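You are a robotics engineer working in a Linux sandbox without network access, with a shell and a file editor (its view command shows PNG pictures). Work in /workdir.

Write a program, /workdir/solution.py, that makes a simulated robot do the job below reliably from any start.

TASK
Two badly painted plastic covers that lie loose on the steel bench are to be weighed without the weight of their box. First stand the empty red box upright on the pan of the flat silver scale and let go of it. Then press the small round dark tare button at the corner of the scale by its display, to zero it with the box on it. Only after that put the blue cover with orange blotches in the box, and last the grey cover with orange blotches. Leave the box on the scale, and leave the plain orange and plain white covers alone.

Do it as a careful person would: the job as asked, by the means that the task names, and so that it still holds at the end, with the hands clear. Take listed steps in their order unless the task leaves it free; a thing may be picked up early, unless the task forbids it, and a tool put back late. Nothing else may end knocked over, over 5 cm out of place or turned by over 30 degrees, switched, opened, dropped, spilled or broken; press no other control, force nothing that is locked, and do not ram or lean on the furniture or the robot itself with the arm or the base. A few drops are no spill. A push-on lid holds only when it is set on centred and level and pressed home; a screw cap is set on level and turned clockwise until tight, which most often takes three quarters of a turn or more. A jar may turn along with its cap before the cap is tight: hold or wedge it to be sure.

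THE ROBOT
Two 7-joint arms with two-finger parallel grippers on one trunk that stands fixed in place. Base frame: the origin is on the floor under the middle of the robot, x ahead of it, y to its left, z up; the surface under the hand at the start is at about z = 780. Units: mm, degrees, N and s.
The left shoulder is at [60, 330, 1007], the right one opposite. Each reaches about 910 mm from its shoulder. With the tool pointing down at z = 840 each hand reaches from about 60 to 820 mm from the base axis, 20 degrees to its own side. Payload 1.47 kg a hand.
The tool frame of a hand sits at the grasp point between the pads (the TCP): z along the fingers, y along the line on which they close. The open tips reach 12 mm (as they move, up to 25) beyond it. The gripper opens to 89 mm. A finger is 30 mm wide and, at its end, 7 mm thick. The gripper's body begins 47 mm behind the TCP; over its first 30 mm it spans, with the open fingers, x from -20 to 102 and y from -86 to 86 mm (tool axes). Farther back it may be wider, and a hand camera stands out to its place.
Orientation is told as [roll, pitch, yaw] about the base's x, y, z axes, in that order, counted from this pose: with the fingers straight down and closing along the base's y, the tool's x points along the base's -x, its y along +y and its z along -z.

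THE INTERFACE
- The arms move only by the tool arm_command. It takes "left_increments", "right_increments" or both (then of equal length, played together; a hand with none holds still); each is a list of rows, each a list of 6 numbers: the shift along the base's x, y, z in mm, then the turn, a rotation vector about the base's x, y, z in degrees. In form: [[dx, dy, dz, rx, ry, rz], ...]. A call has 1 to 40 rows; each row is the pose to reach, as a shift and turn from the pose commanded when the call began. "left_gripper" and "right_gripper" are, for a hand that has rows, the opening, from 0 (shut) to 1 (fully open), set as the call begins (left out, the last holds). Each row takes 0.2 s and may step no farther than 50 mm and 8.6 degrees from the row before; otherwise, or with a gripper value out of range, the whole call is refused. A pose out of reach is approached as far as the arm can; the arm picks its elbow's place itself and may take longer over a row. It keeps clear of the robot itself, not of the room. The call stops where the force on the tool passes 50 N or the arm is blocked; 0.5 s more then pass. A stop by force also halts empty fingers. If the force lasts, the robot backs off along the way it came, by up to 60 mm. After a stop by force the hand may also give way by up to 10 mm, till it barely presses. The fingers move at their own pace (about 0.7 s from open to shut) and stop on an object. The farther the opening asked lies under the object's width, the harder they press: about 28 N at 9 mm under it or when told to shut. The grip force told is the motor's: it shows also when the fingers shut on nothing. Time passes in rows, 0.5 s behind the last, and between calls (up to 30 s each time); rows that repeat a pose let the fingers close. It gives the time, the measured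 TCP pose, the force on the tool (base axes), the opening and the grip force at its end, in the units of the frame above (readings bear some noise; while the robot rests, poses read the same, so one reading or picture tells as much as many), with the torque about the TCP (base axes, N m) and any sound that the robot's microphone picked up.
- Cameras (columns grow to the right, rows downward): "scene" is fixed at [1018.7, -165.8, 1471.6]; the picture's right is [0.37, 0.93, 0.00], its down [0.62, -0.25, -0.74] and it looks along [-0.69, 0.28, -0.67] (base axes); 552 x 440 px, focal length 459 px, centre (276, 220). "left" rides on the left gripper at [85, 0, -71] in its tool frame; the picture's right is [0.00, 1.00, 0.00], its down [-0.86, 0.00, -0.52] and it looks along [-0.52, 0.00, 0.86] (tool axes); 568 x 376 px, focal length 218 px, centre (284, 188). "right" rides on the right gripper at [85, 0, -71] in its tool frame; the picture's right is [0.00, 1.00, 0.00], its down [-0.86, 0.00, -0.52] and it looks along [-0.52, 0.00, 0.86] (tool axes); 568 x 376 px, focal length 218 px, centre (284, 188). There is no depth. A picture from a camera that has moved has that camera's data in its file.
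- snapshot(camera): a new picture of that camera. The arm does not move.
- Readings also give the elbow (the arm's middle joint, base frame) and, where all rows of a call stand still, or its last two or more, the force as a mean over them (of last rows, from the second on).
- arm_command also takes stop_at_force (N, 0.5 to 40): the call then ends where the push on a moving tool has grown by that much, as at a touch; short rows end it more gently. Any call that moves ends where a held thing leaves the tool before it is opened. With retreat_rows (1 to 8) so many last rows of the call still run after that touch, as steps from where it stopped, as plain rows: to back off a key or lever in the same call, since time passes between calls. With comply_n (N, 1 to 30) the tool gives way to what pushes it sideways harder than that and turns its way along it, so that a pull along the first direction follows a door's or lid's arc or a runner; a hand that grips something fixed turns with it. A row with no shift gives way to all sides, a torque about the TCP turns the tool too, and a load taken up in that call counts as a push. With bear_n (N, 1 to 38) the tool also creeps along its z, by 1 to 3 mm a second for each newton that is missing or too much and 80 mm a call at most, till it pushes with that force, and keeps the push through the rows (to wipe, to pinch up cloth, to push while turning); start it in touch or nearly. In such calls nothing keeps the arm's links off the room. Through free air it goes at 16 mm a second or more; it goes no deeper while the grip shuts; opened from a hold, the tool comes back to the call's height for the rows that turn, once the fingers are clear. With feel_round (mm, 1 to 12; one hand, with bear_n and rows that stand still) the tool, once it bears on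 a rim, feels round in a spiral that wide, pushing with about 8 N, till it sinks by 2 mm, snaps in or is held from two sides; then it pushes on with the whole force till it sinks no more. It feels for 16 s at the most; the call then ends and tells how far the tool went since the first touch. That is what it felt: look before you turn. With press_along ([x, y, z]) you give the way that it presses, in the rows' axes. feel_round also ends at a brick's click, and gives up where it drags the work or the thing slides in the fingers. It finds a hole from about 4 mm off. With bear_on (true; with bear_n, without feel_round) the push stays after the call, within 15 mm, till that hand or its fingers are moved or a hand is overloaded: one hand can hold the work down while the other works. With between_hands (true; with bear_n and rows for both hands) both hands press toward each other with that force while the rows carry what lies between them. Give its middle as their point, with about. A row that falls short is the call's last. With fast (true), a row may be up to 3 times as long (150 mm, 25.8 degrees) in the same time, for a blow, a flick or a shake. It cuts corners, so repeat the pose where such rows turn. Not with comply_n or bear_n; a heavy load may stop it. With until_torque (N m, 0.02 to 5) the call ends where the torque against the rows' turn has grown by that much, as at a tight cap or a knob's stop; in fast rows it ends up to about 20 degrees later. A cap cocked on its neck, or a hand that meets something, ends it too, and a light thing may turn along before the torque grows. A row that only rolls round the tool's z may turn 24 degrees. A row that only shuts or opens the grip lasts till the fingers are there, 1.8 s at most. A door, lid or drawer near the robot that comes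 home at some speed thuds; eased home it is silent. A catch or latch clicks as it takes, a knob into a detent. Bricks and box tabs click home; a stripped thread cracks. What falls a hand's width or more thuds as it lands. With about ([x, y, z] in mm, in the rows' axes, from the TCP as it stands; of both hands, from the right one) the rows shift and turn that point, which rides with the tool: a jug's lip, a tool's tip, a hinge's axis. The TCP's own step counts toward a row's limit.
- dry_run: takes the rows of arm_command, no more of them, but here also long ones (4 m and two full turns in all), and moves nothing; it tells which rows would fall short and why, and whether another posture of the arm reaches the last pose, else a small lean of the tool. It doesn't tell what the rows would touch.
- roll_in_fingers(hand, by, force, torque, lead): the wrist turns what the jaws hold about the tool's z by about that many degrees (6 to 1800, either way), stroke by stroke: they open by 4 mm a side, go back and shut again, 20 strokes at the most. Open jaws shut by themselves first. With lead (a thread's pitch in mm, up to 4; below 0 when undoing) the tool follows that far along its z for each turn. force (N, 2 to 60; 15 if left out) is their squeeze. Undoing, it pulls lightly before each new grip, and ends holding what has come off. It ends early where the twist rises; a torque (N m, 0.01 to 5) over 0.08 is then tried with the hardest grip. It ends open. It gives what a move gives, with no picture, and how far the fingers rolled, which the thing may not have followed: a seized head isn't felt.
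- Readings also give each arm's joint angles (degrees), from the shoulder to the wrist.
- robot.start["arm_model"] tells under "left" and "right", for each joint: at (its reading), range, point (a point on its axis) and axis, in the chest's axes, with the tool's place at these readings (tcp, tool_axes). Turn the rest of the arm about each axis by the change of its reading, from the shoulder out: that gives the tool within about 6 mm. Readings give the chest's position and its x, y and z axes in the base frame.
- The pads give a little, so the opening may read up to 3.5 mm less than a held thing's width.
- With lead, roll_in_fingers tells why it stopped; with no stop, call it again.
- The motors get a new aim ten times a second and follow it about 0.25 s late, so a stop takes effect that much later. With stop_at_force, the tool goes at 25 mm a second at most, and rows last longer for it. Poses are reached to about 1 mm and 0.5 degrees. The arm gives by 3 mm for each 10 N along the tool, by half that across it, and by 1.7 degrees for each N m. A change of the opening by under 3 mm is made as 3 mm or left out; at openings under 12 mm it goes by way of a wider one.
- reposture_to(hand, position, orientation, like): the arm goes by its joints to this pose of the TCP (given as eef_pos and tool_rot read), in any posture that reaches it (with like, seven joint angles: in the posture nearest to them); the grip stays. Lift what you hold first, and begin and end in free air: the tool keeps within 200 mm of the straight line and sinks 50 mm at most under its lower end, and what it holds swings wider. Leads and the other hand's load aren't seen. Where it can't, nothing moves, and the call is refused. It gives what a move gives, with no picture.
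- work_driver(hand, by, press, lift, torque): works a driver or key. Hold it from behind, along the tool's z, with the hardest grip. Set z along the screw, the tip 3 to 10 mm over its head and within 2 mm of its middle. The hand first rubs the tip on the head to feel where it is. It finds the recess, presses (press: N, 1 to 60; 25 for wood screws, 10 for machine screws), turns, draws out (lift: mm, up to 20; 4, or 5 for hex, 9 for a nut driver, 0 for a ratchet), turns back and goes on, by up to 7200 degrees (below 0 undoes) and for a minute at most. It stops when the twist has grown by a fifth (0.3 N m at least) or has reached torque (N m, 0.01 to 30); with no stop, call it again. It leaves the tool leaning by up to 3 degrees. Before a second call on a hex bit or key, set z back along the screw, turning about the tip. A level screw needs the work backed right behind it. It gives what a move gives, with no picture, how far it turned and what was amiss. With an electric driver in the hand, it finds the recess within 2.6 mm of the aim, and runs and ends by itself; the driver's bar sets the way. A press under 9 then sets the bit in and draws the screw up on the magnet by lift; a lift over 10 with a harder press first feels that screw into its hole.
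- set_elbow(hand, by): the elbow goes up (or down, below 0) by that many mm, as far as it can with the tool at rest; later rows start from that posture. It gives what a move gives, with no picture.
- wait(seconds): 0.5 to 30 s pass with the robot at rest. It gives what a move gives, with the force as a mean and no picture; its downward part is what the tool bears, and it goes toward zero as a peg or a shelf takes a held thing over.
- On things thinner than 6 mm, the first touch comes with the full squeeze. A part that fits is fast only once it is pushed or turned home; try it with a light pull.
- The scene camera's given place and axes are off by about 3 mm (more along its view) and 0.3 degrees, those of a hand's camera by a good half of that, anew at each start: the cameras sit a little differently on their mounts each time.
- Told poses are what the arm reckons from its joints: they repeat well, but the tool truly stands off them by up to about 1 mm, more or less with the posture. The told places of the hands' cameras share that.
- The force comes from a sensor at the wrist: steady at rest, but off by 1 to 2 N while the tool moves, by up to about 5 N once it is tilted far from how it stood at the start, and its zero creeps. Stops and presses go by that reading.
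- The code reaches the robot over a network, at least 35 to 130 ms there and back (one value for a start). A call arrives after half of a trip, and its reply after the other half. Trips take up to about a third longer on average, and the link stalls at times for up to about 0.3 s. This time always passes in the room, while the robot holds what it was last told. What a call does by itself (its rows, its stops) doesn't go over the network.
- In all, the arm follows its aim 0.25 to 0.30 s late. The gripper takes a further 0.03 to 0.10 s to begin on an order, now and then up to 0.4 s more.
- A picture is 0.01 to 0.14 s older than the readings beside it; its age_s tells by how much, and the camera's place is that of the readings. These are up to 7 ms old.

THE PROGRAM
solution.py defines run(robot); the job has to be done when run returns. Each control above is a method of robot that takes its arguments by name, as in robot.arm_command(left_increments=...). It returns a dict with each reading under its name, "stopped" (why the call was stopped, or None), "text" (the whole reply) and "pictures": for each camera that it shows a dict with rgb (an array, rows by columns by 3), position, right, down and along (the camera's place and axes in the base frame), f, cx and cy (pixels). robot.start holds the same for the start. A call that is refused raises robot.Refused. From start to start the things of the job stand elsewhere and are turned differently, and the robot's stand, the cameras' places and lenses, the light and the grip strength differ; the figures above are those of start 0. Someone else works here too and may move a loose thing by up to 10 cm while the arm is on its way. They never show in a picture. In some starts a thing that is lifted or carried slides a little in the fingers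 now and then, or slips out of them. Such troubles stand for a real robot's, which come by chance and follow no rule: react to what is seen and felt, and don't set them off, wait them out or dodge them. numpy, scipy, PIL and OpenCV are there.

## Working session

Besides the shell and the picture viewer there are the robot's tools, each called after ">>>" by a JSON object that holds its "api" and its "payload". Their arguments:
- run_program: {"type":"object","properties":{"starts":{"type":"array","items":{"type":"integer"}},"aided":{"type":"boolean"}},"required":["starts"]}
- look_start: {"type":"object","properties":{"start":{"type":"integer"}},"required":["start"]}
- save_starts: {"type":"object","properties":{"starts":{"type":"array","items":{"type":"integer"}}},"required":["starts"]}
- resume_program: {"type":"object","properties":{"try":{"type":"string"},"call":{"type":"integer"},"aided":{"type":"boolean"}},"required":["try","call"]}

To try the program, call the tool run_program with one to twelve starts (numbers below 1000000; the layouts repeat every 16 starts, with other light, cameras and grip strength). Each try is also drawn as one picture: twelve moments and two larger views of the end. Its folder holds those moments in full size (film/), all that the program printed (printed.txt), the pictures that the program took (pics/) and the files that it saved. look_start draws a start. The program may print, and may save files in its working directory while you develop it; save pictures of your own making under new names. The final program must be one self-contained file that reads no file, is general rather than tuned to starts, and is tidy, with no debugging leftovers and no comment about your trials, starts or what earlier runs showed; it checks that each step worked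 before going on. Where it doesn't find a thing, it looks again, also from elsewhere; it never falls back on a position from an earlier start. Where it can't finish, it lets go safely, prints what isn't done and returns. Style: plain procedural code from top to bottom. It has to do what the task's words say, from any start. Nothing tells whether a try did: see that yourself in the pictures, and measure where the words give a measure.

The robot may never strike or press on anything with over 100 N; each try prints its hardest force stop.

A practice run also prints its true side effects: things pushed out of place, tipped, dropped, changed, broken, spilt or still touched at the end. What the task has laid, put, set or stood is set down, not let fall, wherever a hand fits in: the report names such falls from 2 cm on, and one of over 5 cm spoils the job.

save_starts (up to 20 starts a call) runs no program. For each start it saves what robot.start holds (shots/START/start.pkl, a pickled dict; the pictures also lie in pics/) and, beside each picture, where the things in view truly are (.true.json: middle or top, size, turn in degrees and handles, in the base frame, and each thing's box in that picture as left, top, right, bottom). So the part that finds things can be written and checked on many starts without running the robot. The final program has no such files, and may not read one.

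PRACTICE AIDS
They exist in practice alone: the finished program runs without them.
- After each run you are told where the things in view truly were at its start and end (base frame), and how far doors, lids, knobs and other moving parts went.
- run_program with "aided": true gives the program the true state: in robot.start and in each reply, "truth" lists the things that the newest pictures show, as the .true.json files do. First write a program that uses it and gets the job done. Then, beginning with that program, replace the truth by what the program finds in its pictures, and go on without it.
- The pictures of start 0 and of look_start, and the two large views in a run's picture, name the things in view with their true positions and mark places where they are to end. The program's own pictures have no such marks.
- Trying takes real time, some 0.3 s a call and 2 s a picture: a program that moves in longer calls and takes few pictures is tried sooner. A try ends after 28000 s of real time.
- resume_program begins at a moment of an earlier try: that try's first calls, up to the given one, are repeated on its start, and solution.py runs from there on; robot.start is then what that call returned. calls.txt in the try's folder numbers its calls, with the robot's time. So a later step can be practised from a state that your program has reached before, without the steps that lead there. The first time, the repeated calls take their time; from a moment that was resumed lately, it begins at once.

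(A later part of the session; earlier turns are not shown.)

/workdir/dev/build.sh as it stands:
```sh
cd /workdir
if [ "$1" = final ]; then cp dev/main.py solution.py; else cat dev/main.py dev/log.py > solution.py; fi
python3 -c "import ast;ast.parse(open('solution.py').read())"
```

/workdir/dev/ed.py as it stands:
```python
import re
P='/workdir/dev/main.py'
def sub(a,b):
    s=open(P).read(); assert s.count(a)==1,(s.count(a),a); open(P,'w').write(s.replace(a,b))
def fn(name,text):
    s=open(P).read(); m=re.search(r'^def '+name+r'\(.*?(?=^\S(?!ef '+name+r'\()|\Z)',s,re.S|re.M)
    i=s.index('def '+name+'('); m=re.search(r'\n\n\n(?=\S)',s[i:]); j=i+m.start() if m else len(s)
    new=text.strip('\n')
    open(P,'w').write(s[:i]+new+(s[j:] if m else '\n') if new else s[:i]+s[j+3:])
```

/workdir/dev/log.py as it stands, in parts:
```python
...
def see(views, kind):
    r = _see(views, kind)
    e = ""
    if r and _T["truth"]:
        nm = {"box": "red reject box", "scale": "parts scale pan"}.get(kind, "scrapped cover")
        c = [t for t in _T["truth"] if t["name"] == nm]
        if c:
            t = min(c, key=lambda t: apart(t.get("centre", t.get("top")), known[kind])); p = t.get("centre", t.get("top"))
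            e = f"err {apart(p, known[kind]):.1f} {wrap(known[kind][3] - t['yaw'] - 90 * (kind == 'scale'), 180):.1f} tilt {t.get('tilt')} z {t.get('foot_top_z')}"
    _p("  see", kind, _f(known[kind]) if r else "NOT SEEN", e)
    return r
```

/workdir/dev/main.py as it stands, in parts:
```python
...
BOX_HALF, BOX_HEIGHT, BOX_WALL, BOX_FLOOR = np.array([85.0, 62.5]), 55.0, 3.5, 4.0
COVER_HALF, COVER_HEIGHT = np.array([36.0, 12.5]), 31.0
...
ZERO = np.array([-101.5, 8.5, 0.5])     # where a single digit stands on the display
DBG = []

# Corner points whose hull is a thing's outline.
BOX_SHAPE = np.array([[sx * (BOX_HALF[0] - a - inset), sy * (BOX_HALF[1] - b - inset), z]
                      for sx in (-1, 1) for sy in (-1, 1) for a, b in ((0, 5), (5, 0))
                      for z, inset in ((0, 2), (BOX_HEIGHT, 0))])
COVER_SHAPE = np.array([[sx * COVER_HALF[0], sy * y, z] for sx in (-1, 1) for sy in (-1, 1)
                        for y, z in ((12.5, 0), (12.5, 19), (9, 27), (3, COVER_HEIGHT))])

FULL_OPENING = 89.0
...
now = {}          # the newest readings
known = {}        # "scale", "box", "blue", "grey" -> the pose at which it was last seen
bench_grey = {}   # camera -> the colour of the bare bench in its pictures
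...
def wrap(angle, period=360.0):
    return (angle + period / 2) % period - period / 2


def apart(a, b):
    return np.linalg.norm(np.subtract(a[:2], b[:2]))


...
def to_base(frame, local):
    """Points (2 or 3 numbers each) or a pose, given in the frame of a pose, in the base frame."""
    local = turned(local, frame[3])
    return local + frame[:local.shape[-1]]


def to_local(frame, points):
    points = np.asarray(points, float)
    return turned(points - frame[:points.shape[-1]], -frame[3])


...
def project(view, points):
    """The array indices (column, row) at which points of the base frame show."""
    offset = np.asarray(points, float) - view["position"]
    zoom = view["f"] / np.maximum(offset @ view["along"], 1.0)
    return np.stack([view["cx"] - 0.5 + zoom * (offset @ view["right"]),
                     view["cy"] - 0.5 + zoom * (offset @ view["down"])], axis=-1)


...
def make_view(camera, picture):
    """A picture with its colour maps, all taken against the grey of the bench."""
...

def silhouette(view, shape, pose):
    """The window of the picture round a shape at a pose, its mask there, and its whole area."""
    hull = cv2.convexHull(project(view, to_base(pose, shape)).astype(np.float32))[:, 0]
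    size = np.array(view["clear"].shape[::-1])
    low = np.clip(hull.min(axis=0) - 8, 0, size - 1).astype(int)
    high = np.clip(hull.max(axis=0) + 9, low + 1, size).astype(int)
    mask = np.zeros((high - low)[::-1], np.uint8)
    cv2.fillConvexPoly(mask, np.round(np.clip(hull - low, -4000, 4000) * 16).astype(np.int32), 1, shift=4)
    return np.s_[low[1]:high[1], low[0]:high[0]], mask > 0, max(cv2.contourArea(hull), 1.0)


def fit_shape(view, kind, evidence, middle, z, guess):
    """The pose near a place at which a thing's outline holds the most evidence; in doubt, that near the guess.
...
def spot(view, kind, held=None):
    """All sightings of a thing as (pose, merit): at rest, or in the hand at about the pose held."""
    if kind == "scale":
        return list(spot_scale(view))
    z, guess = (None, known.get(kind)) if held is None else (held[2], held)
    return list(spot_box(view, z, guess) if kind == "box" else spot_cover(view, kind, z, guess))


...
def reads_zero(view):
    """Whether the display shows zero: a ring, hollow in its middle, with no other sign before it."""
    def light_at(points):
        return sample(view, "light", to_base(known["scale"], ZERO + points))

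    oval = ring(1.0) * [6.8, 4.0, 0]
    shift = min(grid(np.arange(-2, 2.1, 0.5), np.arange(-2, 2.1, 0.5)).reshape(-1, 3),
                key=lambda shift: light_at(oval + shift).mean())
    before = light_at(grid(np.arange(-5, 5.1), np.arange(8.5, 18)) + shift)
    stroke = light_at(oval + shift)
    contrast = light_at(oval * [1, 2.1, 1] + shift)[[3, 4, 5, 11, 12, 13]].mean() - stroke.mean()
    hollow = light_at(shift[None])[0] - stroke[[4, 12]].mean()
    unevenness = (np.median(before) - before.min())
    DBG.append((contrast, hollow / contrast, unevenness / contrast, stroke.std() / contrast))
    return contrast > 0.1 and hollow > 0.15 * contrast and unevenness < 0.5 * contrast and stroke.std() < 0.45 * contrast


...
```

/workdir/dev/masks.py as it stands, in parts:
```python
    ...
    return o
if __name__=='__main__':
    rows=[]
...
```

View /workdir/runs/007_start13/film.png

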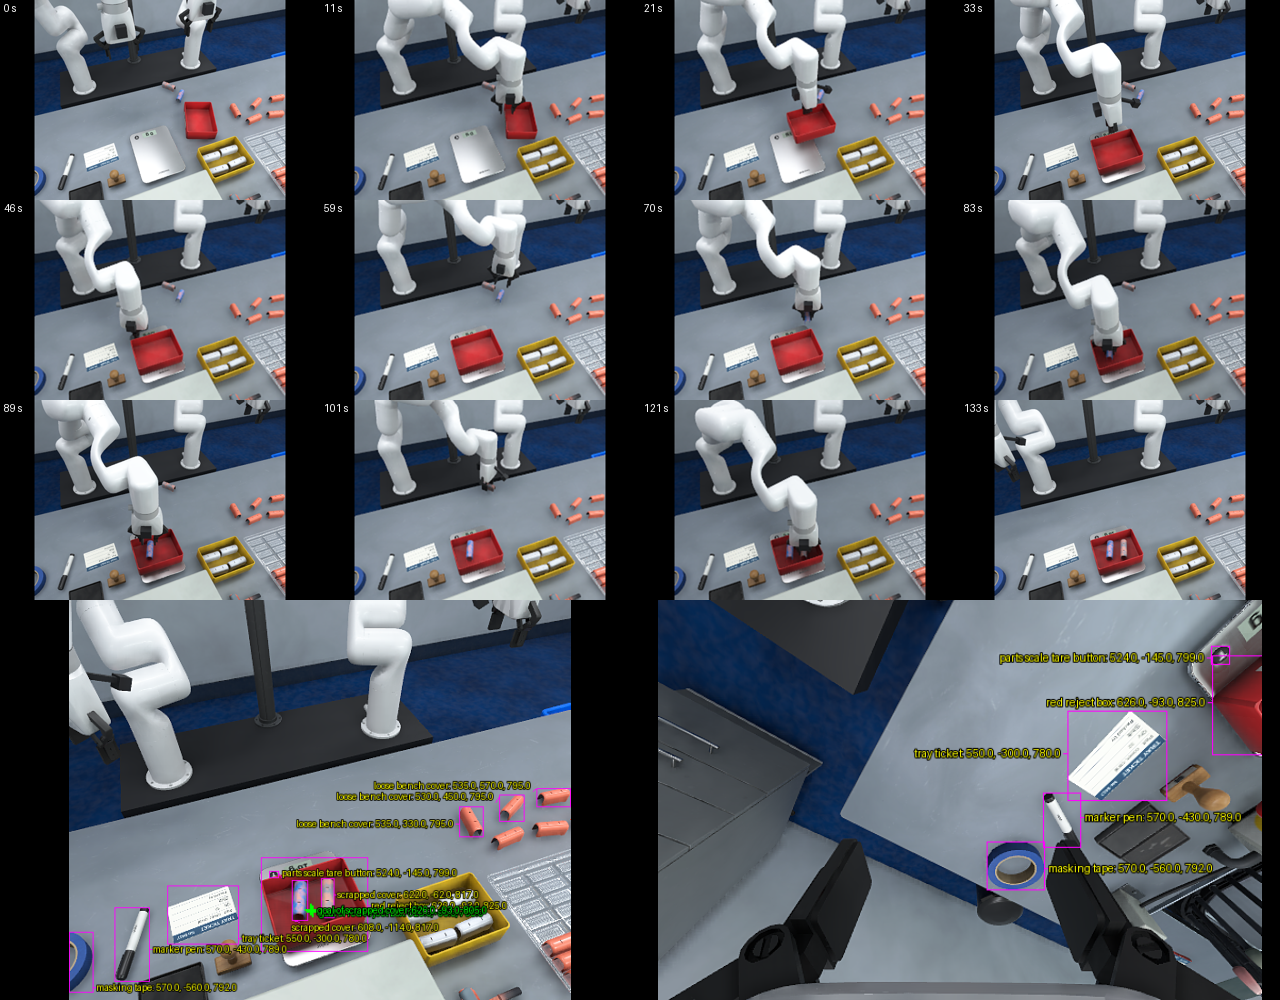

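```bash
cd /workdir; cat dev/mos.py; cat > dev/snap.py <<'E'
import sys, pickle, glob, numpy as np, cv2
sys.path.insert(0,'/workdir/dev')
import main as M
def load(run, n):
    f = glob.glob(f'/workdir/runs/{int(run):03d}_*/snap_{int(n):03d}_*.pkl')[0]
    return loadf(f)
def loadf(f):
    d = pickle.load(open(f,'rb'))
    M.known.clear(); M.known.update(d['known']); M.bench_grey.clear(); M.bench_grey.update(d['grey']); M.now.clear(); M.now.update(d['now'])
    return d, M.make_view(d['camera'], d['pic'])
def tpose(t):
    p = t.get('centre', t.get('top'))
    return np.array([p[0], p[1], (t.get('foot_top_z') or [p[2]])[0], t['yaw']])
def draw(img, view, shape, pose, col, s=1):
    h = cv2.convexHull(M.project(view, M.to_base(pose, shape)).astype(np.float32))[:,0]
    cv2.polylines(img, [np.round(((h+.5)*s-.5)*16).astype(np.int32)], True, col, 1, cv2.LINE_AA, 4)
def overlay(d, v, s=1, masks=False):
    img = cv2.resize(np.ascontiguousarray(d['pic']['rgb']), None, fx=s, fy=s, interpolation=cv2.INTER_CUBIC)
    if masks:
        for k,c in (('blue',(0,0,255)),('pink',(255,160,200)),('blotch',(255,0,255)),('orange',(255,128,0)),('red',(128,0,0))):
            img[cv2.resize(v[k].astype(np.uint8), None, fx=s, fy=s, interpolation=cv2.INTER_NEAREST)>0]=c
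    for t in d['truth'] or []:
        if t['name']=='scrapped cover': draw(img, v, M.COVER_SHAPE, tpose(t), (0,255,0), s)
        if t['name']=='red reject box': draw(img, v, M.BOX_SHAPE, tpose(t), (0,255,0), s)
    return img
if __name__=='__main__':
    run=sys.argv[1]; ims=[]
    mk = '-m' in sys.argv
    for n in [a for a in sys.argv[2:] if a!='-m']:
        d,v=load(run,n); im=overlay(d,v,1,mk); im=cv2.copyMakeBorder(im,0,440-im.shape[0],0,568-im.shape[1],0) if any(1 for _ in [0]) else im
        cv2.putText(im,f"{n} {d['who']}",(4,14),0,.5,(255,255,0),1); ims.append(im)
    if all(not i[380:].any() for i in ims): ims=[i[:376] for i in ims]
    c=2 if len(ims)<5 else 3
    while len(ims)%c: ims.append(0*ims[0])
    cv2.imwrite('/workdir/view/s.png', np.vstack([np.hstack(ims[i:i+c]) for i in range(0,len(ims),c)])[...,::-1])
E
python3 dev/snap.py 7 13 17 18 19
```

```text
import sys,pickle,numpy as np,cv2
out=sys.argv[1]; cols=int(sys.argv[2]); ims=[]
for f in sys.argv[3:]:
    im=pickle.load(open(f,'rb'))['pic']['rgb'][...,::-1].copy() if f.endswith('pkl') else cv2.imread(f)
    c=np.zeros((376,568,3),np.uint8)
    if im.shape[0]>376 or im.shape[1]>568:
        k=min(376/im.shape[0],568/im.shape[1]); im=cv2.resize(im,None,fx=k,fy=k,interpolation=cv2.INTER_AREA)
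    c[:im.shape[0],:im.shape[1]]=im[:376,:568]
    cv2.putText(c,'/'.join(f.split('/')[-3:])[-44:],(3,370),0,0.5,(0,255,255),1); ims.append(c)
while len(ims)%cols: ims.append(np.zeros_like(ims[0]))
cv2.imwrite(out,np.vstack([np.hstack(ims[i:i+cols]) for i in range(0,len(ims),cols)]))
```

View /workdir/view/s.png

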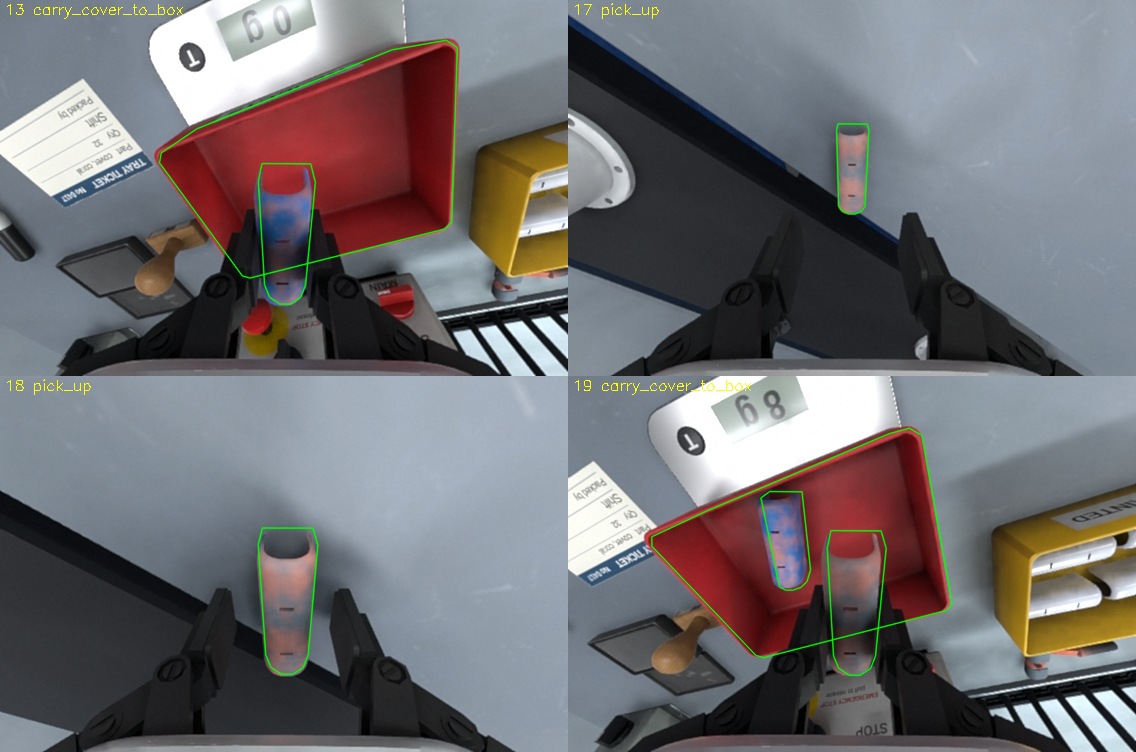

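```bash
cd /workdir; cat > /tmp/z.py <<'E'
import sys; sys.path.insert(0,'/workdir/dev')
from snap import *
ims=[]
for n in (12,18,13,19):
    d,v=load(7,n)
    a=overlay(d,v,3)[130*3:320*3,230*3:340*3]; b=overlay(d,v,3,True)[130*3:320*3,230*3:340*3]
    ims.append(np.vstack([a,b]))
cv2.imwrite('/workdir/view/s.png',np.hstack(ims)[...,::-1])
print([t for t in d['truth'] if t['name']=='scrapped cover'])
E
python3 /tmp/z.py
```

```text
[{'name': 'scrapped cover', 'centre': [608.0, -114.0, 817.0], 'size': [72.0, 25.0, 31.0], 'yaw': -21.0, 'tilt': 0, 'foot_top_z': [802.0, 833.0]}, {'name': 'scrapped cover', 'centre': [629.0, -65.0, 890.0], 'size': [72.0, 25.0, 31.0], 'yaw': 159.0, 'tilt': 0, 'foot_top_z': [874.0, 906.0]}]
```

View /workdir/view/s.png

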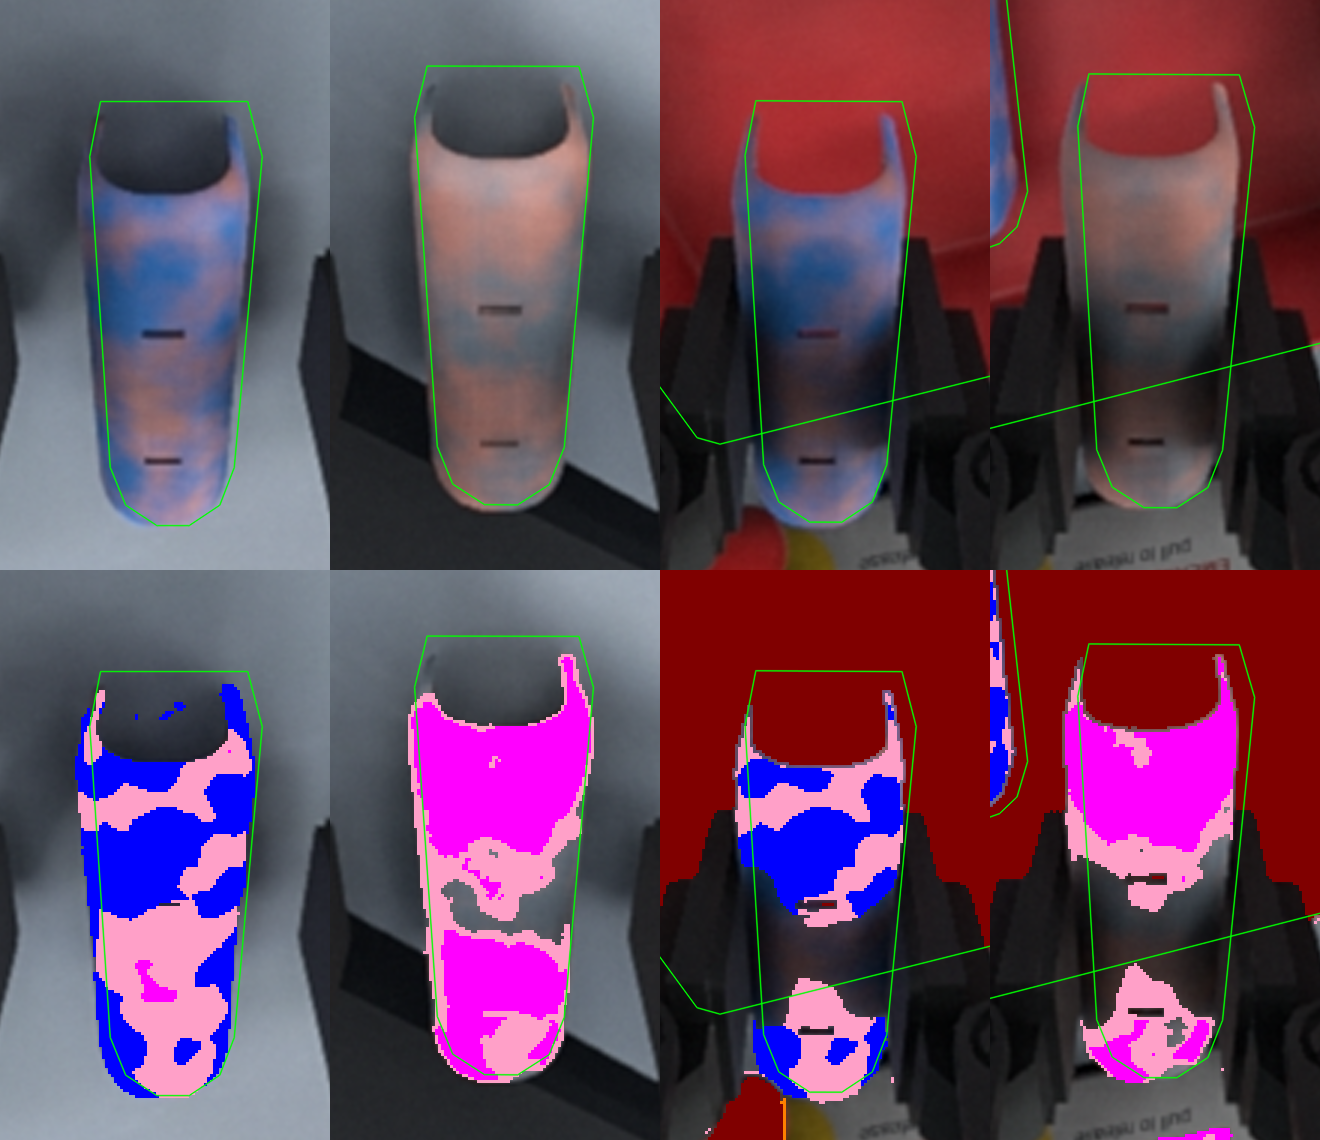

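```bash
cd /workdir; cat dev/ed.py; cat > /tmp/e.py <<'E'
import sys; sys.path.insert(0,'dev')
from ed import *
sub('''# Corner points whose hull is a thing's outline.
BOX_SHAPE = np.array([[sx * (BOX_HALF[0] - a - inset), sy * (BOX_HALF[1] - b - inset), z]
                      for sx in (-1, 1) for sy in (-1, 1) for a, b in ((0, 5), (5, 0))
                      for z, inset in ((0, 2), (BOX_HEIGHT, 0))])
COVER_SHAPE = np.array([[sx * COVER_HALF[0], sy * y, z] for sx in (-1, 1) for sy in (-1, 1)
                        for y, z in ((12.5, 0), (12.5, 19), (9, 27), (3, COVER_HEIGHT))])
''','''# A shape is a list of convex parts, each given by its corners. A cover is an arch with open ends.
BOX_SHAPE = np.array([[[sx * (BOX_HALF[0] - a - inset), sy * (BOX_HALF[1] - b - inset), z]
                       for sx in (-1, 1) for sy in (-1, 1) for a, b in ((0, 5), (5, 0))
                       for z, inset in ((0, 2), (BOX_HEIGHT, 0))]])
ARCH = [(-12.5, 1), (-12.5, 23), (-7, COVER_HEIGHT), (7, COVER_HEIGHT), (12.5, 23), (12.5, 1)]
COVER_SHAPE = np.array([[[sx * COVER_HALF[0], y, z] for sx in (-1, 1) for y, z in strip]
                        for strip in zip(ARCH, ARCH[1:])])
''')
fn('silhouette','''def silhouette(view, shape, pose):
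    """The window of the picture round a shape at a pose, its mask there, and about its whole area."""
    parts = project(view, to_base(pose, shape)).astype(np.float32)
    hull = cv2.convexHull(parts.reshape(-1, 2))[:, 0]
    size = np.array(view["clear"].shape[::-1])
    low = np.clip(hull.min(axis=0) - 8, 0, size - 1).astype(int)
    high = np.clip(hull.max(axis=0) + 9, low + 1, size).astype(int)
    mask = np.zeros((high - low)[::-1], np.uint8)
    for corners in np.round(np.clip(parts - low, -4000, 4000) * 16).astype(np.int32):
        cv2.fillConvexPoly(mask, cv2.convexHull(corners), 1, shift=4)
    return np.s_[low[1]:high[1], low[0]:high[0]], mask > 0, max(cv2.contourArea(hull), 1.0)
''')
sub('DBG = []\n','')
sub('''    DBG.append((contrast, hollow / contrast, unevenness / contrast, stroke.std() / contrast))\n''','')
E
python3 /tmp/e.py
python3 - <<'E'
s=open('/workdir/dev/snap.py').read()
s=s.replace("""    h = cv2.convexHull(M.project(view, M.to_base(pose, shape)).astype(np.float32))[:,0]
    cv2.polylines(img, [np.round(((h+.5)*s-.5)*16).astype(np.int32)], True, col, 1, cv2.LINE_AA, 4)""","""    h = cv2.convexHull(M.project(view, M.to_base(pose, shape.reshape(-1,3))).astype(np.float32))[:,0]
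    cv2.polylines(img, [np.round(np.clip((h+.5)*s-.5,-9999,9999)*16).astype(np.int32)], True, col, 1, cv2.LINE_AA, 4)""")
open('/workdir/dev/snap.py','w').write(s)
E
cat > dev/ev.py <<'E'
"""evaluate cover/box spotting on all snaps of given runs: python3 dev/ev.py [-v] runs..."""
import sys; sys.path.insert(0,'/workdir/dev')
from snap import *
from multiprocessing import Pool
def ev(f):
    d,v=loadf(f); out=[]
    if not d['truth']: return out
    cov=[tpose(t) for t in d['truth'] if t['name']=='scrapped cover']
    box=[tpose(t) for t in d['truth'] if t['name']=='red reject box']
    for k,T in (('blue',cov),('grey',cov),('box',box)):
        held=None
        for p,m in M.spot(v,k):
            if T:
                t=min(T,key=lambda t:M.apart(t,p)); e=M.to_local(t,p[:2]); 
                out.append((f,k,M.apart(t,p),e,M.wrap(p[3]-t[3],180),m,p,t[2]))
            else: out.append((f,k,999,np.zeros(2),0,m,p,0))
    return out
if __name__=='__main__':
    V='-v' in sys.argv
    fs=[f for r in sys.argv[1:] if r!='-v' for f in sorted(glob.glob(f'/workdir/runs/{int(r):03d}_*/snap_*.pkl'))]
    R=sum(Pool(8).map(ev,fs),[])
    for f,k,e,el,ey,m,p,tz in R:
        if V or (e>(25 if 'scene' in f else 9) or abs(ey)>6) and abs(tz-p[2])<10 or e>40: print(f[14:-4],k,f'{e:.1f}',np.round(el,1),f'{ey:.1f} m{m:.2f}',np.round(p), tz)
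    for k in ('blue','grey','box'):
        E=[r[2] for r in R if r[1]==k and 'scene' not in r[0] and r[2]<40 and abs(r[7]-r[6][2])<10]
        print(k,len(E),np.round(np.percentile(E,[50,90,100]),1))
E
nproc; python3 dev/ev.py -v 7
```

```text
import re
P='/workdir/dev/main.py'
def sub(a,b):
    s=open(P).read(); assert s.count(a)==1,(s.count(a),a); open(P,'w').write(s.replace(a,b))
def fn(name,text):
    s=open(P).read(); m=re.search(r'^def '+name+r'\(.*?(?=^\S(?!ef '+name+r'\()|\Z)',s,re.S|re.M)
    i=s.index('def '+name+'('); m=re.search(r'\n\n\n(?=\S)',s[i:]); j=i+m.start() if m else len(s)
    new=text.strip('\n')
    open(P,'w').write(s[:i]+new+(s[j:] if m else '\n') if new else s[:i]+s[j+3:])
2
007_start13/snap_002_pick_up_right box 1.2 [-1.1 -0.3] 0.0 m0.97 [533. 139. 780. 159.] 780.0
007_start13/snap_003_pick_up_right box 2.5 [-1.5 -2. ] 0.5 m0.76 [532. 138. 780. 160.] 780.0
007_start13/snap_005_find_right box 0.6 [ 0.3 -0.5] -0.5 m0.98 [626. -93. 798.  90.] 798.0
007_start13/snap_006_find_scene blue 8.4 [-7.4  3.8] -1.5 m0.84 [353. 134. 780. 138.] 780.0
007_start13/snap_006_find_scene grey 15.8 [ 0.3 15.8] -4.0 m0.83 [259. 110. 780.  35.] 780.0
007_start13/snap_006_find_scene grey 389.4 [376.1 101.2] -46.0 m0.49 [706. -44. 798.  93.] 780.0
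007_start13/snap_006_find_scene box 9.0 [-7.9 -4.2] -0.5 m0.98 [622. -85. 798.  90.] 798.0
007_start13/snap_007_look_in_box_right box 1.8 [ 0.5 -1.7] -0.5 m0.98 [624. -94. 798.  90.] 798.0
007_start13/snap_008_look_at_scale_right grey 295.9 [290.6 -56. ] -49.5 m0.49 [ 539. -107.  798.   90.] 780.0
007_start13/snap_008_look_at_scale_right box 1.3 [0.9 0.9] -1.0 m0.98 [627. -94. 798.  89.] 798.0
007_start13/snap_009_tare_right grey 303.9 [296.8 -65.6] -49.0 m0.46 [ 537. -118.  798.   90.] 780.0
007_start13/snap_009_tare_right box 1.9 [-1.5  1.3] -0.5 m0.87 [627. -92. 798.  90.] 798.0
007_start13/snap_010_tare_right box 2.0 [-1.2  1.7] -1.0 m0.86 [628. -92. 798.  89.] 798.0
007_start13/snap_011_pick_up_right blue 2.5 [-2.4 -0.8] 1.0 m0.90 [354. 127. 780. 140.] 780.0
007_start13/snap_011_pick_up_right grey 0.7 [-0.2  0.7] 1.0 m0.83 [268.  98. 780.  40.] 780.0
007_start13/snap_011_pick_up_right grey 0.7 [-0.2  0.7] 1.0 m0.83 [268.  98. 780.  40.] 780.0
007_start13/snap_012_pick_up_right blue 1.9 [-1.2 -1.6] 0.0 m0.76 [354. 126. 780. 139.] 780.0
007_start13/snap_012_pick_up_right grey 1.5 [-1.5 -0.1] 0.5 m0.65 [268.  97. 780.  40.] 780.0
007_start13/snap_012_pick_up_right grey 1.5 [-1.5 -0.1] 0.5 m0.65 [268.  97. 780.  40.] 780.0
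007_start13/snap_013_carry_cover_to_box_right blue 51.5 [51.5 -0.2] 58.5 m0.58 [ 669. -134.  802.   38.] 874.0
007_start13/snap_013_carry_cover_to_box_right blue 183.5 [183.2  10.8] -70.5 m0.54 [ 796. -171.  780.   88.] 874.0
007_start13/snap_013_carry_cover_to_box_right box 1.3 [-0.5 -1.2] -1.0 m0.96 [625. -93. 798.  89.] 798.0
007_start13/snap_014_find_right blue 1.5 [-0.2 -1.5] -2.0 m0.75 [ 607. -115.  802. -203.] 802.0
007_start13/snap_014_find_right box 0.4 [-0.1  0.4] -0.5 m0.97 [626. -93. 798.  90.] 798.0
007_start13/snap_015_find_scene blue 8.8 [-3.1  8.2] 2.5 m0.67 [ 608. -105.  802.  162.] 802.0
007_start13/snap_015_find_scene grey 14.2 [ 1.6 14.1] 0.0 m0.84 [261. 110. 780.  39.] 780.0
007_start13/snap_015_find_scene grey 120.0 [68.1 98.8] -66.5 m0.50 [707. -46. 798.  92.] 802.0
007_start13/snap_015_find_scene box 8.7 [-8.1 -3.3] 0.0 m0.99 [623. -85. 798.  90.] 798.0
007_start13/snap_016_look_in_box_right blue 2.1 [-1.8 -1. ] -0.5 m0.81 [ 606. -114.  802. -202.] 802.0
007_start13/snap_016_look_in_box_right box 1.7 [ 0.4 -1.7] -0.5 m0.98 [624. -93. 798.  90.] 798.0
007_start13/snap_017_pick_up_right grey 1.7 [1.7 0.2] 0.5 m0.80 [270.  99. 780.  40.] 780.0
007_start13/snap_017_pick_up_right grey 1.7 [1.7 0.2] 0.5 m0.80 [270.  99. 780.  40.] 780.0
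007_start13/snap_018_pick_up_right grey 2.0 [1.8 0.9] 0.0 m0.70 [270. 100. 780.  39.] 780.0
007_start13/snap_018_pick_up_right grey 1.4 [1.  0.9] 0.0 m0.71 [269.  99. 780.  39.] 780.0
007_start13/snap_019_carry_cover_to_box_right blue 3.2 [-1.2 -2.9] -2.5 m0.82 [ 606. -116.  802. -204.] 802.0
007_start13/snap_019_carry_cover_to_box_right grey 43.4 [-43.4   1. ] -52.5 m0.61 [669. -82. 802. 106.] 874.0
007_start13/snap_019_carry_cover_to_box_right grey 170.2 [-169.9   -8.9] -53.0 m0.50 [ 791. -118.  780.  106.] 874.0
007_start13/snap_019_carry_cover_to_box_right grey 171.5 [-171.2   -9. ] -56.5 m0.50 [ 792. -118.  780.  102.] 874.0
007_start13/snap_019_carry_cover_to_box_right box 3.3 [ 0.9 -3.1] -0.5 m0.97 [623. -94. 798.  90.] 798.0
007_start13/snap_020_find_right blue 2.9 [-1.6 -2.4] -2.0 m0.79 [ 606. -116.  802. -203.] 802.0
007_start13/snap_020_find_right grey 1.6 [1.4 0.9] 2.0 m0.75 [ 620.  -62.  802. -198.] 802.0
007_start13/snap_020_find_right grey 1.6 [1.4 0.9] 2.0 m0.75 [ 620.  -62.  802. -198.] 802.0
007_start13/snap_020_find_right box 1.9 [ 0.6 -1.8] -1.0 m0.98 [624. -94. 798.  89.] 798.0
007_start13/snap_021_find_scene blue 8.3 [-2.6  7.9] 4.0 m0.69 [ 608. -106.  802.  163.] 802.0
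007_start13/snap_021_find_scene grey 8.9 [ 5.3 -7.1] -0.5 m0.67 [ 619.  -53.  802. -200.] 802.0
007_start13/snap_021_find_scene grey 86.6 [-74.8 -43.6] -65.0 m0.50 [707. -47. 798.  95.] 802.0
007_start13/snap_021_find_scene box 7.6 [-7.3 -2.2] -0.5 m0.91 [624. -86. 798.  90.] 798.0
007_start13/snap_022_look_in_box_right blue 1.8 [-1.3 -1.2] 0.0 m0.82 [ 606. -115.  802. -201.] 802.0
007_start13/snap_022_look_in_box_right grey 1.4 [1.3 0.6] 1.0 m0.77 [ 621.  -62.  802. -199.] 802.0
007_start13/snap_022_look_in_box_right grey 1.5 [1.3 0.6] 1.0 m0.77 [621. -62. 802. -19.] 802.0
007_start13/snap_022_look_in_box_right box 2.2 [ 1.4 -1.6] -0.5 m0.98 [624. -94. 798.  90.] 798.0
blue 7 [2.1 3.  3.2]
grey 12 [1.5 1.7 2. ]
box 13 [1.8 2.5 3.3]
```

```bash
cd /workdir; sh dev/build.sh
```

```text
(no output)
```

>>> {"api": "run_program", "payload": {"starts": [0,1,2,3,4,5], "aided": true}}

```text
start 0: the program ran to its end; ended at 162 s after 117 calls; force stops 0; side effects: none; picture: runs/008_start0/film.png
truly, at the start (base frame, mm): red reject box middle [510.0, 104.0, 807.0], turned 180.0 degrees; parts scale pan top [578.0, -90.0, 798.0], turned -90.0 degrees; parts scale tare button middle [474.0, -145.0, 799.0], slid to -0.0 (shut 0.0, open 2.0); scrapped cover middle [351.0, 271.0, 795.0], turned 87.0 degrees; scrapped cover middle [243.0, 245.0, 795.0], turned 149.0 degrees; loose bench cover middle [485.0, 330.0, 795.0], turned -10.0 degrees; loose bench cover middle [480.0, 450.0, 795.0], turned -65.0 degrees; loose bench cover middle [555.0, 380.0, 795.0], turned -85.0 degrees; loose bench cover middle [565.0, 490.0, 795.0], turned -104.0 degrees; loose bench cover middle [485.0, 570.0, 795.0], turned -96.0 degrees; loose bench cover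 middle [560.0, 600.0, 795.0], turned -82.0 degrees; unpainted cover middle [655.0, 180.0, 799.0], turned -92.0 degrees; parts scale middle [560.0, -90.0, 789.0], turned -90.0 degrees; blister tray middle [755.0, 430.0, 786.0], turned -91.0 degrees; unpainted cover middle [711.0, 180.0, 799.0], turned -87.0 degrees; tray ticket middle [500.0, -300.0, 780.0], turned -86.0 degrees
truly, at the end (base frame, mm): red reject box middle [578.0, -86.0, 825.0], turned -90.0 degrees; parts scale pan top [578.0, -90.0, 798.0], turned -90.0 degrees; parts scale tare button middle [474.0, -145.0, 799.0], slid to -0.0 (shut 0.0, open 2.0); scrapped cover middle [582.0, -111.0, 817.0], turned 161.0 degrees; scrapped cover middle [592.0, -62.0, 817.0], turned -49.0 degrees; marker pen middle [520.0, -430.0, 789.0], turned -20.0 degrees; tray ticket middle [500.0, -300.0, 780.0], turned -86.0 degrees; masking tape middle [520.0, -560.0, 792.0], turned -90.0 degrees; loose bench cover middle [485.0, 570.0, 795.0], turned -96.0 degrees; loose bench cover middle [480.0, 450.0, 795.0], turned -65.0 degrees; rubber stamp middle [620.0, -260.0, 819.0], turned -90.0 degrees; loose bench cover middle [485.0, 330.0, 795.0], turned -10.0 degrees; loose bench cover middle [565.0, 490.0, 795.0], turned -104.0 degrees; loose bench cover middle [560.0, 600.0, 795.0], turned -82.0 degrees; ink pad middle [675.0, -368.0, 788.0], turned -90.0 degrees; loose bench cover middle [555.0, 380.0, 795.0], turned -85.0 degrees
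truly, parts that move: parts scale tare button slides from 0 (shut) to 2 (open) mm: -0 at the start, -0 to 1.1 on the way, -0 at the end; zero button slides from 0 (shut) to 5 (open) mm: -0 at the start, -0 to -0 on the way, -0 at the end; stop button slides from 0 (shut) to 5 (open) mm: -0 at the start, -0 to -0 on the way, -0 at the end; speed dial turns from -90 (shut) to 90 (open) degrees: 0 at the start, 0 to 0 on the way, 0 at the end; start button slides from 0 (shut) to 5 (open) mm: -0 at the start, -0 to -0 on the way, -0 at the end; emergency stop slides from 0 (shut) to 8 (open) mm: 0 at the start, 0 to 0 on the way, 0 at the end; main switch turns from 0 (shut) to 90 (open) degrees: 90 at the start, 90 to 90 on the way, 90 at the end
done: stand the red box on the scale
done: tare the scale
done: put the blue cover in the box
done: put the grey cover in the box

start 1: the program ran to its end; ended at 202 s after 129 calls; force stops 1, the hardest at 50 N; side effects: none; picture: runs/008_start1/film.png
truly, at the start (base frame, mm): red reject box middle [558.0, 53.0, 807.0], turned 178.0 degrees; parts scale pan top [628.0, -140.0, 798.0], turned -90.0 degrees; parts scale tare button middle [524.0, -195.0, 799.0], slid to -0.0 (shut 0.0, open 2.0); scrapped cover middle [477.0, 222.0, 795.0], turned 169.0 degrees; scrapped cover middle [292.0, 24.0, 795.0], turned 84.0 degrees; parts scale middle [610.0, -140.0, 789.0], turned -90.0 degrees; tray ticket middle [550.0, -350.0, 780.0], turned -86.0 degrees; rubber stamp middle [670.0, -310.0, 819.0], turned -90.0 degrees; loose bench cover middle [535.0, 280.0, 795.0], turned -10.0 degrees; zero button middle [809.0, -219.0, 952.0], slid to -0.0 (shut 0.0, open 5.0); marker pen middle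 [570.0, -480.0, 789.0], turned -20.0 degrees
truly, at the end (base frame, mm): red reject box middle [604.0, -132.0, 825.0], turned -89.0 degrees; parts scale pan top [628.0, -140.0, 798.0], turned -90.0 degrees; parts scale tare button middle [524.0, -195.0, 799.0], slid to -0.0 (shut 0.0, open 2.0); scrapped cover middle [608.0, -155.0, 817.0], turned 161.0 degrees; scrapped cover middle [617.0, -101.0, 817.0], turned 176.0 degrees; tray ticket middle [550.0, -350.0, 780.0], turned -86.0 degrees; marker pen middle [570.0, -480.0, 789.0], turned -20.0 degrees; loose bench cover middle [535.0, 520.0, 795.0], turned -96.0 degrees; masking tape middle [570.0, -610.0, 792.0], turned -90.0 degrees; loose bench cover middle [530.0, 400.0, 795.0], turned -65.0 degrees; rubber stamp middle [670.0, -310.0, 819.0], turned -90.0 degrees
truly, parts that move: parts scale tare button slides from 0 (shut) to 2 (open) mm: -0 at the start, -0 to 2 on the way, -0 at the end; zero button slides from 0 (shut) to 5 (open) mm: -0 at the start, -0 to -0 on the way, -0 at the end; stop button slides from 0 (shut) to 5 (open) mm: -0 at the start, -0 to -0 on the way, -0 at the end; speed dial turns from -90 (shut) to 90 (open) degrees: 0 at the start, 0 to 0 on the way, 0 at the end; start button slides from 0 (shut) to 5 (open) mm: -0 at the start, -0 to -0 on the way, -0 at the end; emergency stop slides from 0 (shut) to 8 (open) mm: 0 at the start, 0 to 0 on the way, 0 at the end; main switch turns from 0 (shut) to 90 (open) degrees: 90 at the start, 90 to 90 on the way, 90 at the end
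done: stand the red box on the scale
done: tare the scale
done: put the blue cover in the box
done: put the grey cover in the box

start 2: the program ran to its end; ended at 170 s after 97 calls; force stops 0; side effects: none; picture: runs/008_start2/film.png
truly, at the start (base frame, mm): red reject box middle [529.0, 114.0, 807.0], turned 32.0 degrees; parts scale pan top [678.0, -90.0, 798.0], turned -90.0 degrees; parts scale tare button middle [574.0, -145.0, 799.0], slid to -0.0 (shut 0.0, open 2.0); scrapped cover middle [666.0, 147.0, 795.0], turned 90.0 degrees; scrapped cover middle [356.0, 30.0, 795.0], turned 37.0 degrees; loose bench cover middle [585.0, 330.0, 795.0], turned -10.0 degrees; tray ticket middle [600.0, -300.0, 780.0], turned -86.0 degrees; parts scale middle [660.0, -90.0, 789.0], turned -90.0 degrees
truly, at the end (base frame, mm): red reject box middle [679.0, -90.0, 825.0], turned 90.0 degrees; parts scale pan top [678.0, -90.0, 798.0], turned -90.0 degrees; parts scale tare button middle [574.0, -145.0, 799.0], slid to -0.0 (shut 0.0, open 2.0); scrapped cover middle [683.0, -113.0, 817.0], turned 160.0 degrees; scrapped cover middle [688.0, -58.0, 817.0], turned 146.0 degrees; marker pen middle [620.0, -430.0, 789.0], turned -20.0 degrees; tray ticket middle [600.0, -300.0, 780.0], turned -86.0 degrees; masking tape middle [620.0, -560.0, 792.0], turned -90.0 degrees; loose bench cover middle [580.0, 450.0, 795.0], turned -65.0 degrees; loose bench cover middle [585.0, 570.0, 795.0], turned -96.0 degrees
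truly, parts that move: parts scale tare button slides from 0 (shut) to 2 (open) mm: -0 at the start, -0 to 1 on the way, -0 at the end; stop button slides from 0 (shut) to 5 (open) mm: -0 at the start, -0 to -0 on the way, -0 at the end; speed dial turns from -90 (shut) to 90 (open) degrees: 0 at the start, 0 to 0 on the way, 0 at the end; start button slides from 0 (shut) to 5 (open) mm: -0 at the start, -0 to -0 on the way, -0 at the end; emergency stop slides from 0 (shut) to 8 (open) mm: 0 at the start, 0 to 0 on the way, 0 at the end; main switch turns from 0 (shut) to 90 (open) degrees: 90 at the start, 90 to 90 on the way, 90 at the end
done: stand the red box on the scale
done: tare the scale
done: put the blue cover in the box
done: put the grey cover in the box

start 3: the program ran to its end; ended at 136 s after 82 calls; force stops 0; side effects: none; picture: runs/008_start3/film.png
truly, at the start (base frame, mm): red reject box middle [532.0, 52.0, 807.0], turned -157.0 degrees; parts scale pan top [628.0, -140.0, 798.0], turned -90.0 degrees; parts scale tare button middle [524.0, -195.0, 799.0], slid to -0.0 (shut 0.0, open 2.0); scrapped cover middle [492.0, 206.0, 795.0], turned -66.0 degrees; scrapped cover middle [301.0, 152.0, 795.0], turned -115.0 degrees; parts scale middle [610.0, -140.0, 789.0], turned -90.0 degrees; tray ticket middle [550.0, -350.0, 780.0], turned -86.0 degrees; rubber stamp middle [670.0, -310.0, 819.0], turned -90.0 degrees; zero button middle [810.0, -219.0, 952.0], slid to -0.0 (shut 0.0, open 5.0); loose bench cover middle [535.0, 280.0, 795.0], turned -10.0 degrees; stop button middle [810.0, -161.0, 891.0], slid to -0.0 (shut 0.0, open 5.0); start button middle [810.0, -104.0, 891.0], slid to -0.0 (shut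 0.0, open 5.0); speed dial middle [805.0, -229.0, 873.0], turned to 0.0 degrees (shut -90.0, open 90.0); emergency stop middle [789.0, -259.0, 828.0], slid to 0.0 (shut 0.0, open 8.0); unpainted cover middle [707.0, 50.0, 799.0], turned -92.0 degrees; main switch middle [805.0, -99.0, 829.0], turned to 90.0 degrees (shut 0.0, open 90.0)
truly, at the end (base frame, mm): red reject box middle [626.0, -138.0, 825.0], turned -90.0 degrees; parts scale pan top [628.0, -140.0, 798.0], turned -90.0 degrees; parts scale tare button middle [524.0, -195.0, 799.0], slid to -0.0 (shut 0.0, open 2.0); scrapped cover middle [629.0, -164.0, 817.0], turned -20.0 degrees; scrapped cover middle [641.0, -111.0, 817.0], turned -35.0 degrees; tray ticket middle [550.0, -350.0, 780.0], turned -86.0 degrees; marker pen middle [570.0, -480.0, 789.0], turned -20.0 degrees; loose bench cover middle [535.0, 520.0, 795.0], turned -96.0 degrees; loose bench cover middle [530.0, 400.0, 795.0], turned -65.0 degrees; masking tape middle [570.0, -610.0, 792.0], turned -90.0 degrees; rubber stamp middle [670.0, -310.0, 819.0], turned -90.0 degrees
truly, parts that move: parts scale tare button slides from 0 (shut) to 2 (open) mm: -0 at the start, -0 to 1.2 on the way, -0 at the end; zero button slides from 0 (shut) to 5 (open) mm: -0 at the start, -0 to -0 on the way, -0 at the end; stop button slides from 0 (shut) to 5 (open) mm: -0 at the start, -0 to -0 on the way, -0 at the end; start button slides from 0 (shut) to 5 (open) mm: -0 at the start, -0 to -0 on the way, -0 at the end; speed dial turns from -90 (shut) to 90 (open) degrees: 0 at the start, 0 to 0 on the way, 0 at the end; emergency stop slides from 0 (shut) to 8 (open) mm: 0 at the start, 0 to 0 on the way, 0 at the end; main switch turns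 from 0 (shut) to 90 (open) degrees: 90 at the start, 90 to 90 on the way, 90 at the end
done: stand the red box on the scale
done: tare the scale
done: put the blue cover in the box
done: put the grey cover in the box

start 4: the program ran to its end; ended at 143 s after 82 calls; force stops 0; side effects: none; picture: runs/008_start4/film.png
truly, at the start (base frame, mm): red reject box middle [612.0, 3.0, 807.0], turned 92.0 degrees; parts scale pan top [678.0, -190.0, 798.0], turned -90.0 degrees; parts scale tare button middle [574.0, -245.0, 799.0], slid to -0.0 (shut 0.0, open 2.0); scrapped cover middle [547.0, 135.0, 795.0], turned 145.0 degrees; scrapped cover middle [305.0, 50.0, 795.0], turned -133.0 degrees; loose bench cover middle [585.0, 230.0, 795.0], turned -10.0 degrees; tray ticket middle [600.0, -400.0, 780.0], turned -86.0 degrees; parts scale middle [660.0, -190.0, 789.0], turned -90.0 degrees; loose bench cover middle [580.0, 350.0, 795.0], turned -65.0 degrees; rubber stamp middle [720.0, -360.0, 819.0], turned -90.0 degrees; loose bench cover middle [655.0, 280.0, 795.0], turned -85.0 degrees
truly, at the end (base frame, mm): red reject box middle [676.0, -193.0, 825.0], turned 89.0 degrees; parts scale pan top [678.0, -190.0, 798.0], turned -90.0 degrees; parts scale tare button middle [574.0, -245.0, 799.0], slid to -0.0 (shut 0.0, open 2.0); scrapped cover middle [681.0, -219.0, 817.0], turned 160.0 degrees; scrapped cover middle [689.0, -162.0, 817.0], turned -36.0 degrees; tray ticket middle [600.0, -400.0, 780.0], turned -86.0 degrees; marker pen middle [620.0, -530.0, 789.0], turned -20.0 degrees; loose bench cover middle [585.0, 470.0, 795.0], turned -96.0 degrees
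truly, parts that move: parts scale tare button slides from 0 (shut) to 2 (open) mm: -0 at the start, -0 to 1.3 on the way, -0 at the end; stop button slides from 0 (shut) to 5 (open) mm: -0 at the start, -0 to -0 on the way, -0 at the end; speed dial turns from -90 (shut) to 90 (open) degrees: 0 at the start, 0 to 0 on the way, 0 at the end; start button slides from 0 (shut) to 5 (open) mm: -0 at the start, -0 to -0 on the way, -0 at the end; emergency stop slides from 0 (shut) to 8 (open) mm: 0 at the start, 0 to 0 on the way, 0 at the end; main switch turns from 0 (shut) to 90 (open) degrees: 90 at the start, 90 to 90 on the way, 90 at the end
done: stand the red box on the scale
done: tare the scale
done: put the blue cover in the box
done: put the grey cover in the box

start 5: the program ran to its end; ended at 132 s after 77 calls; force stops 0; side effects: none; picture: runs/008_start5/film.png
truly, at the start (base frame, mm): red reject box middle [573.0, 128.0, 807.0], turned 85.0 degrees; parts scale pan top [628.0, -140.0, 798.0], turned -90.0 degrees; parts scale tare button middle [524.0, -195.0, 799.0], slid to -0.0 (shut 0.0, open 2.0); scrapped cover middle [355.0, 286.0, 795.0], turned 11.0 degrees; scrapped cover middle [281.0, 109.0, 795.0], turned -50.0 degrees; parts scale middle [610.0, -140.0, 789.0], turned -90.0 degrees; tray ticket middle [550.0, -350.0, 780.0], turned -86.0 degrees; rubber stamp middle [670.0, -310.0, 819.0], turned -90.0 degrees; stop button middle [810.0, -161.0, 891.0], slid to -0.0 (shut 0.0, open 5.0); loose bench cover middle [535.0, 280.0, 795.0], turned -10.0 degrees; start button middle [810.0, -104.0, 891.0], slid to -0.0 (shut 0.0, open 5.0); unpainted cover middle [707.0, 50.0, 799.0], turned -92.0 degrees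; speed dial middle [805.0, -229.0, 873.0], turned to 0.0 degrees (shut -90.0, open 90.0); emergency stop middle [789.0, -259.0, 828.0], slid to 0.0 (shut 0.0, open 8.0); main switch middle [805.0, -99.0, 829.0], turned to 90.0 degrees (shut 0.0, open 90.0); loose bench cover middle [530.0, 400.0, 795.0], turned -65.0 degrees
truly, at the end (base frame, mm): red reject box middle [628.0, -141.0, 825.0], turned 90.0 degrees; parts scale pan top [628.0, -140.0, 798.0], turned -90.0 degrees; parts scale tare button middle [524.0, -195.0, 799.0], slid to -0.0 (shut 0.0, open 2.0); scrapped cover middle [632.0, -167.0, 817.0], turned -20.0 degrees; scrapped cover middle [634.0, -111.0, 817.0], turned -50.0 degrees; tray ticket middle [550.0, -350.0, 780.0], turned -86.0 degrees; marker pen middle [570.0, -480.0, 789.0], turned -20.0 degrees; loose bench cover middle [535.0, 520.0, 795.0], turned -96.0 degrees; masking tape middle [570.0, -610.0, 792.0], turned -90.0 degrees; loose bench cover middle [530.0, 400.0, 795.0], turned -65.0 degrees; rubber stamp middle [670.0, -310.0, 819.0], turned -90.0 degrees
truly, parts that move: parts scale tare button slides from 0 (shut) to 2 (open) mm: -0 at the start, -0 to 1.5 on the way, -0 at the end; stop button slides from 0 (shut) to 5 (open) mm: -0 at the start, -0 to -0 on the way, -0 at the end; start button slides from 0 (shut) to 5 (open) mm: -0 at the start, -0 to -0 on the way, -0 at the end; speed dial turns from -90 (shut) to 90 (open) degrees: 0 at the start, 0 to 0 on the way, 0 at the end; emergency stop slides from 0 (shut) to 8 (open) mm: 0 at the start, 0 to 0 on the way, 0 at the end; main switch turns from 0 (shut) to 90 (open) degrees: 90 at the start, 90 to 90 on the way, 90 at the end
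done: stand the red box on the scale
done: tare the scale
done: put the blue cover in the box
done: put the grey cover in the box
```

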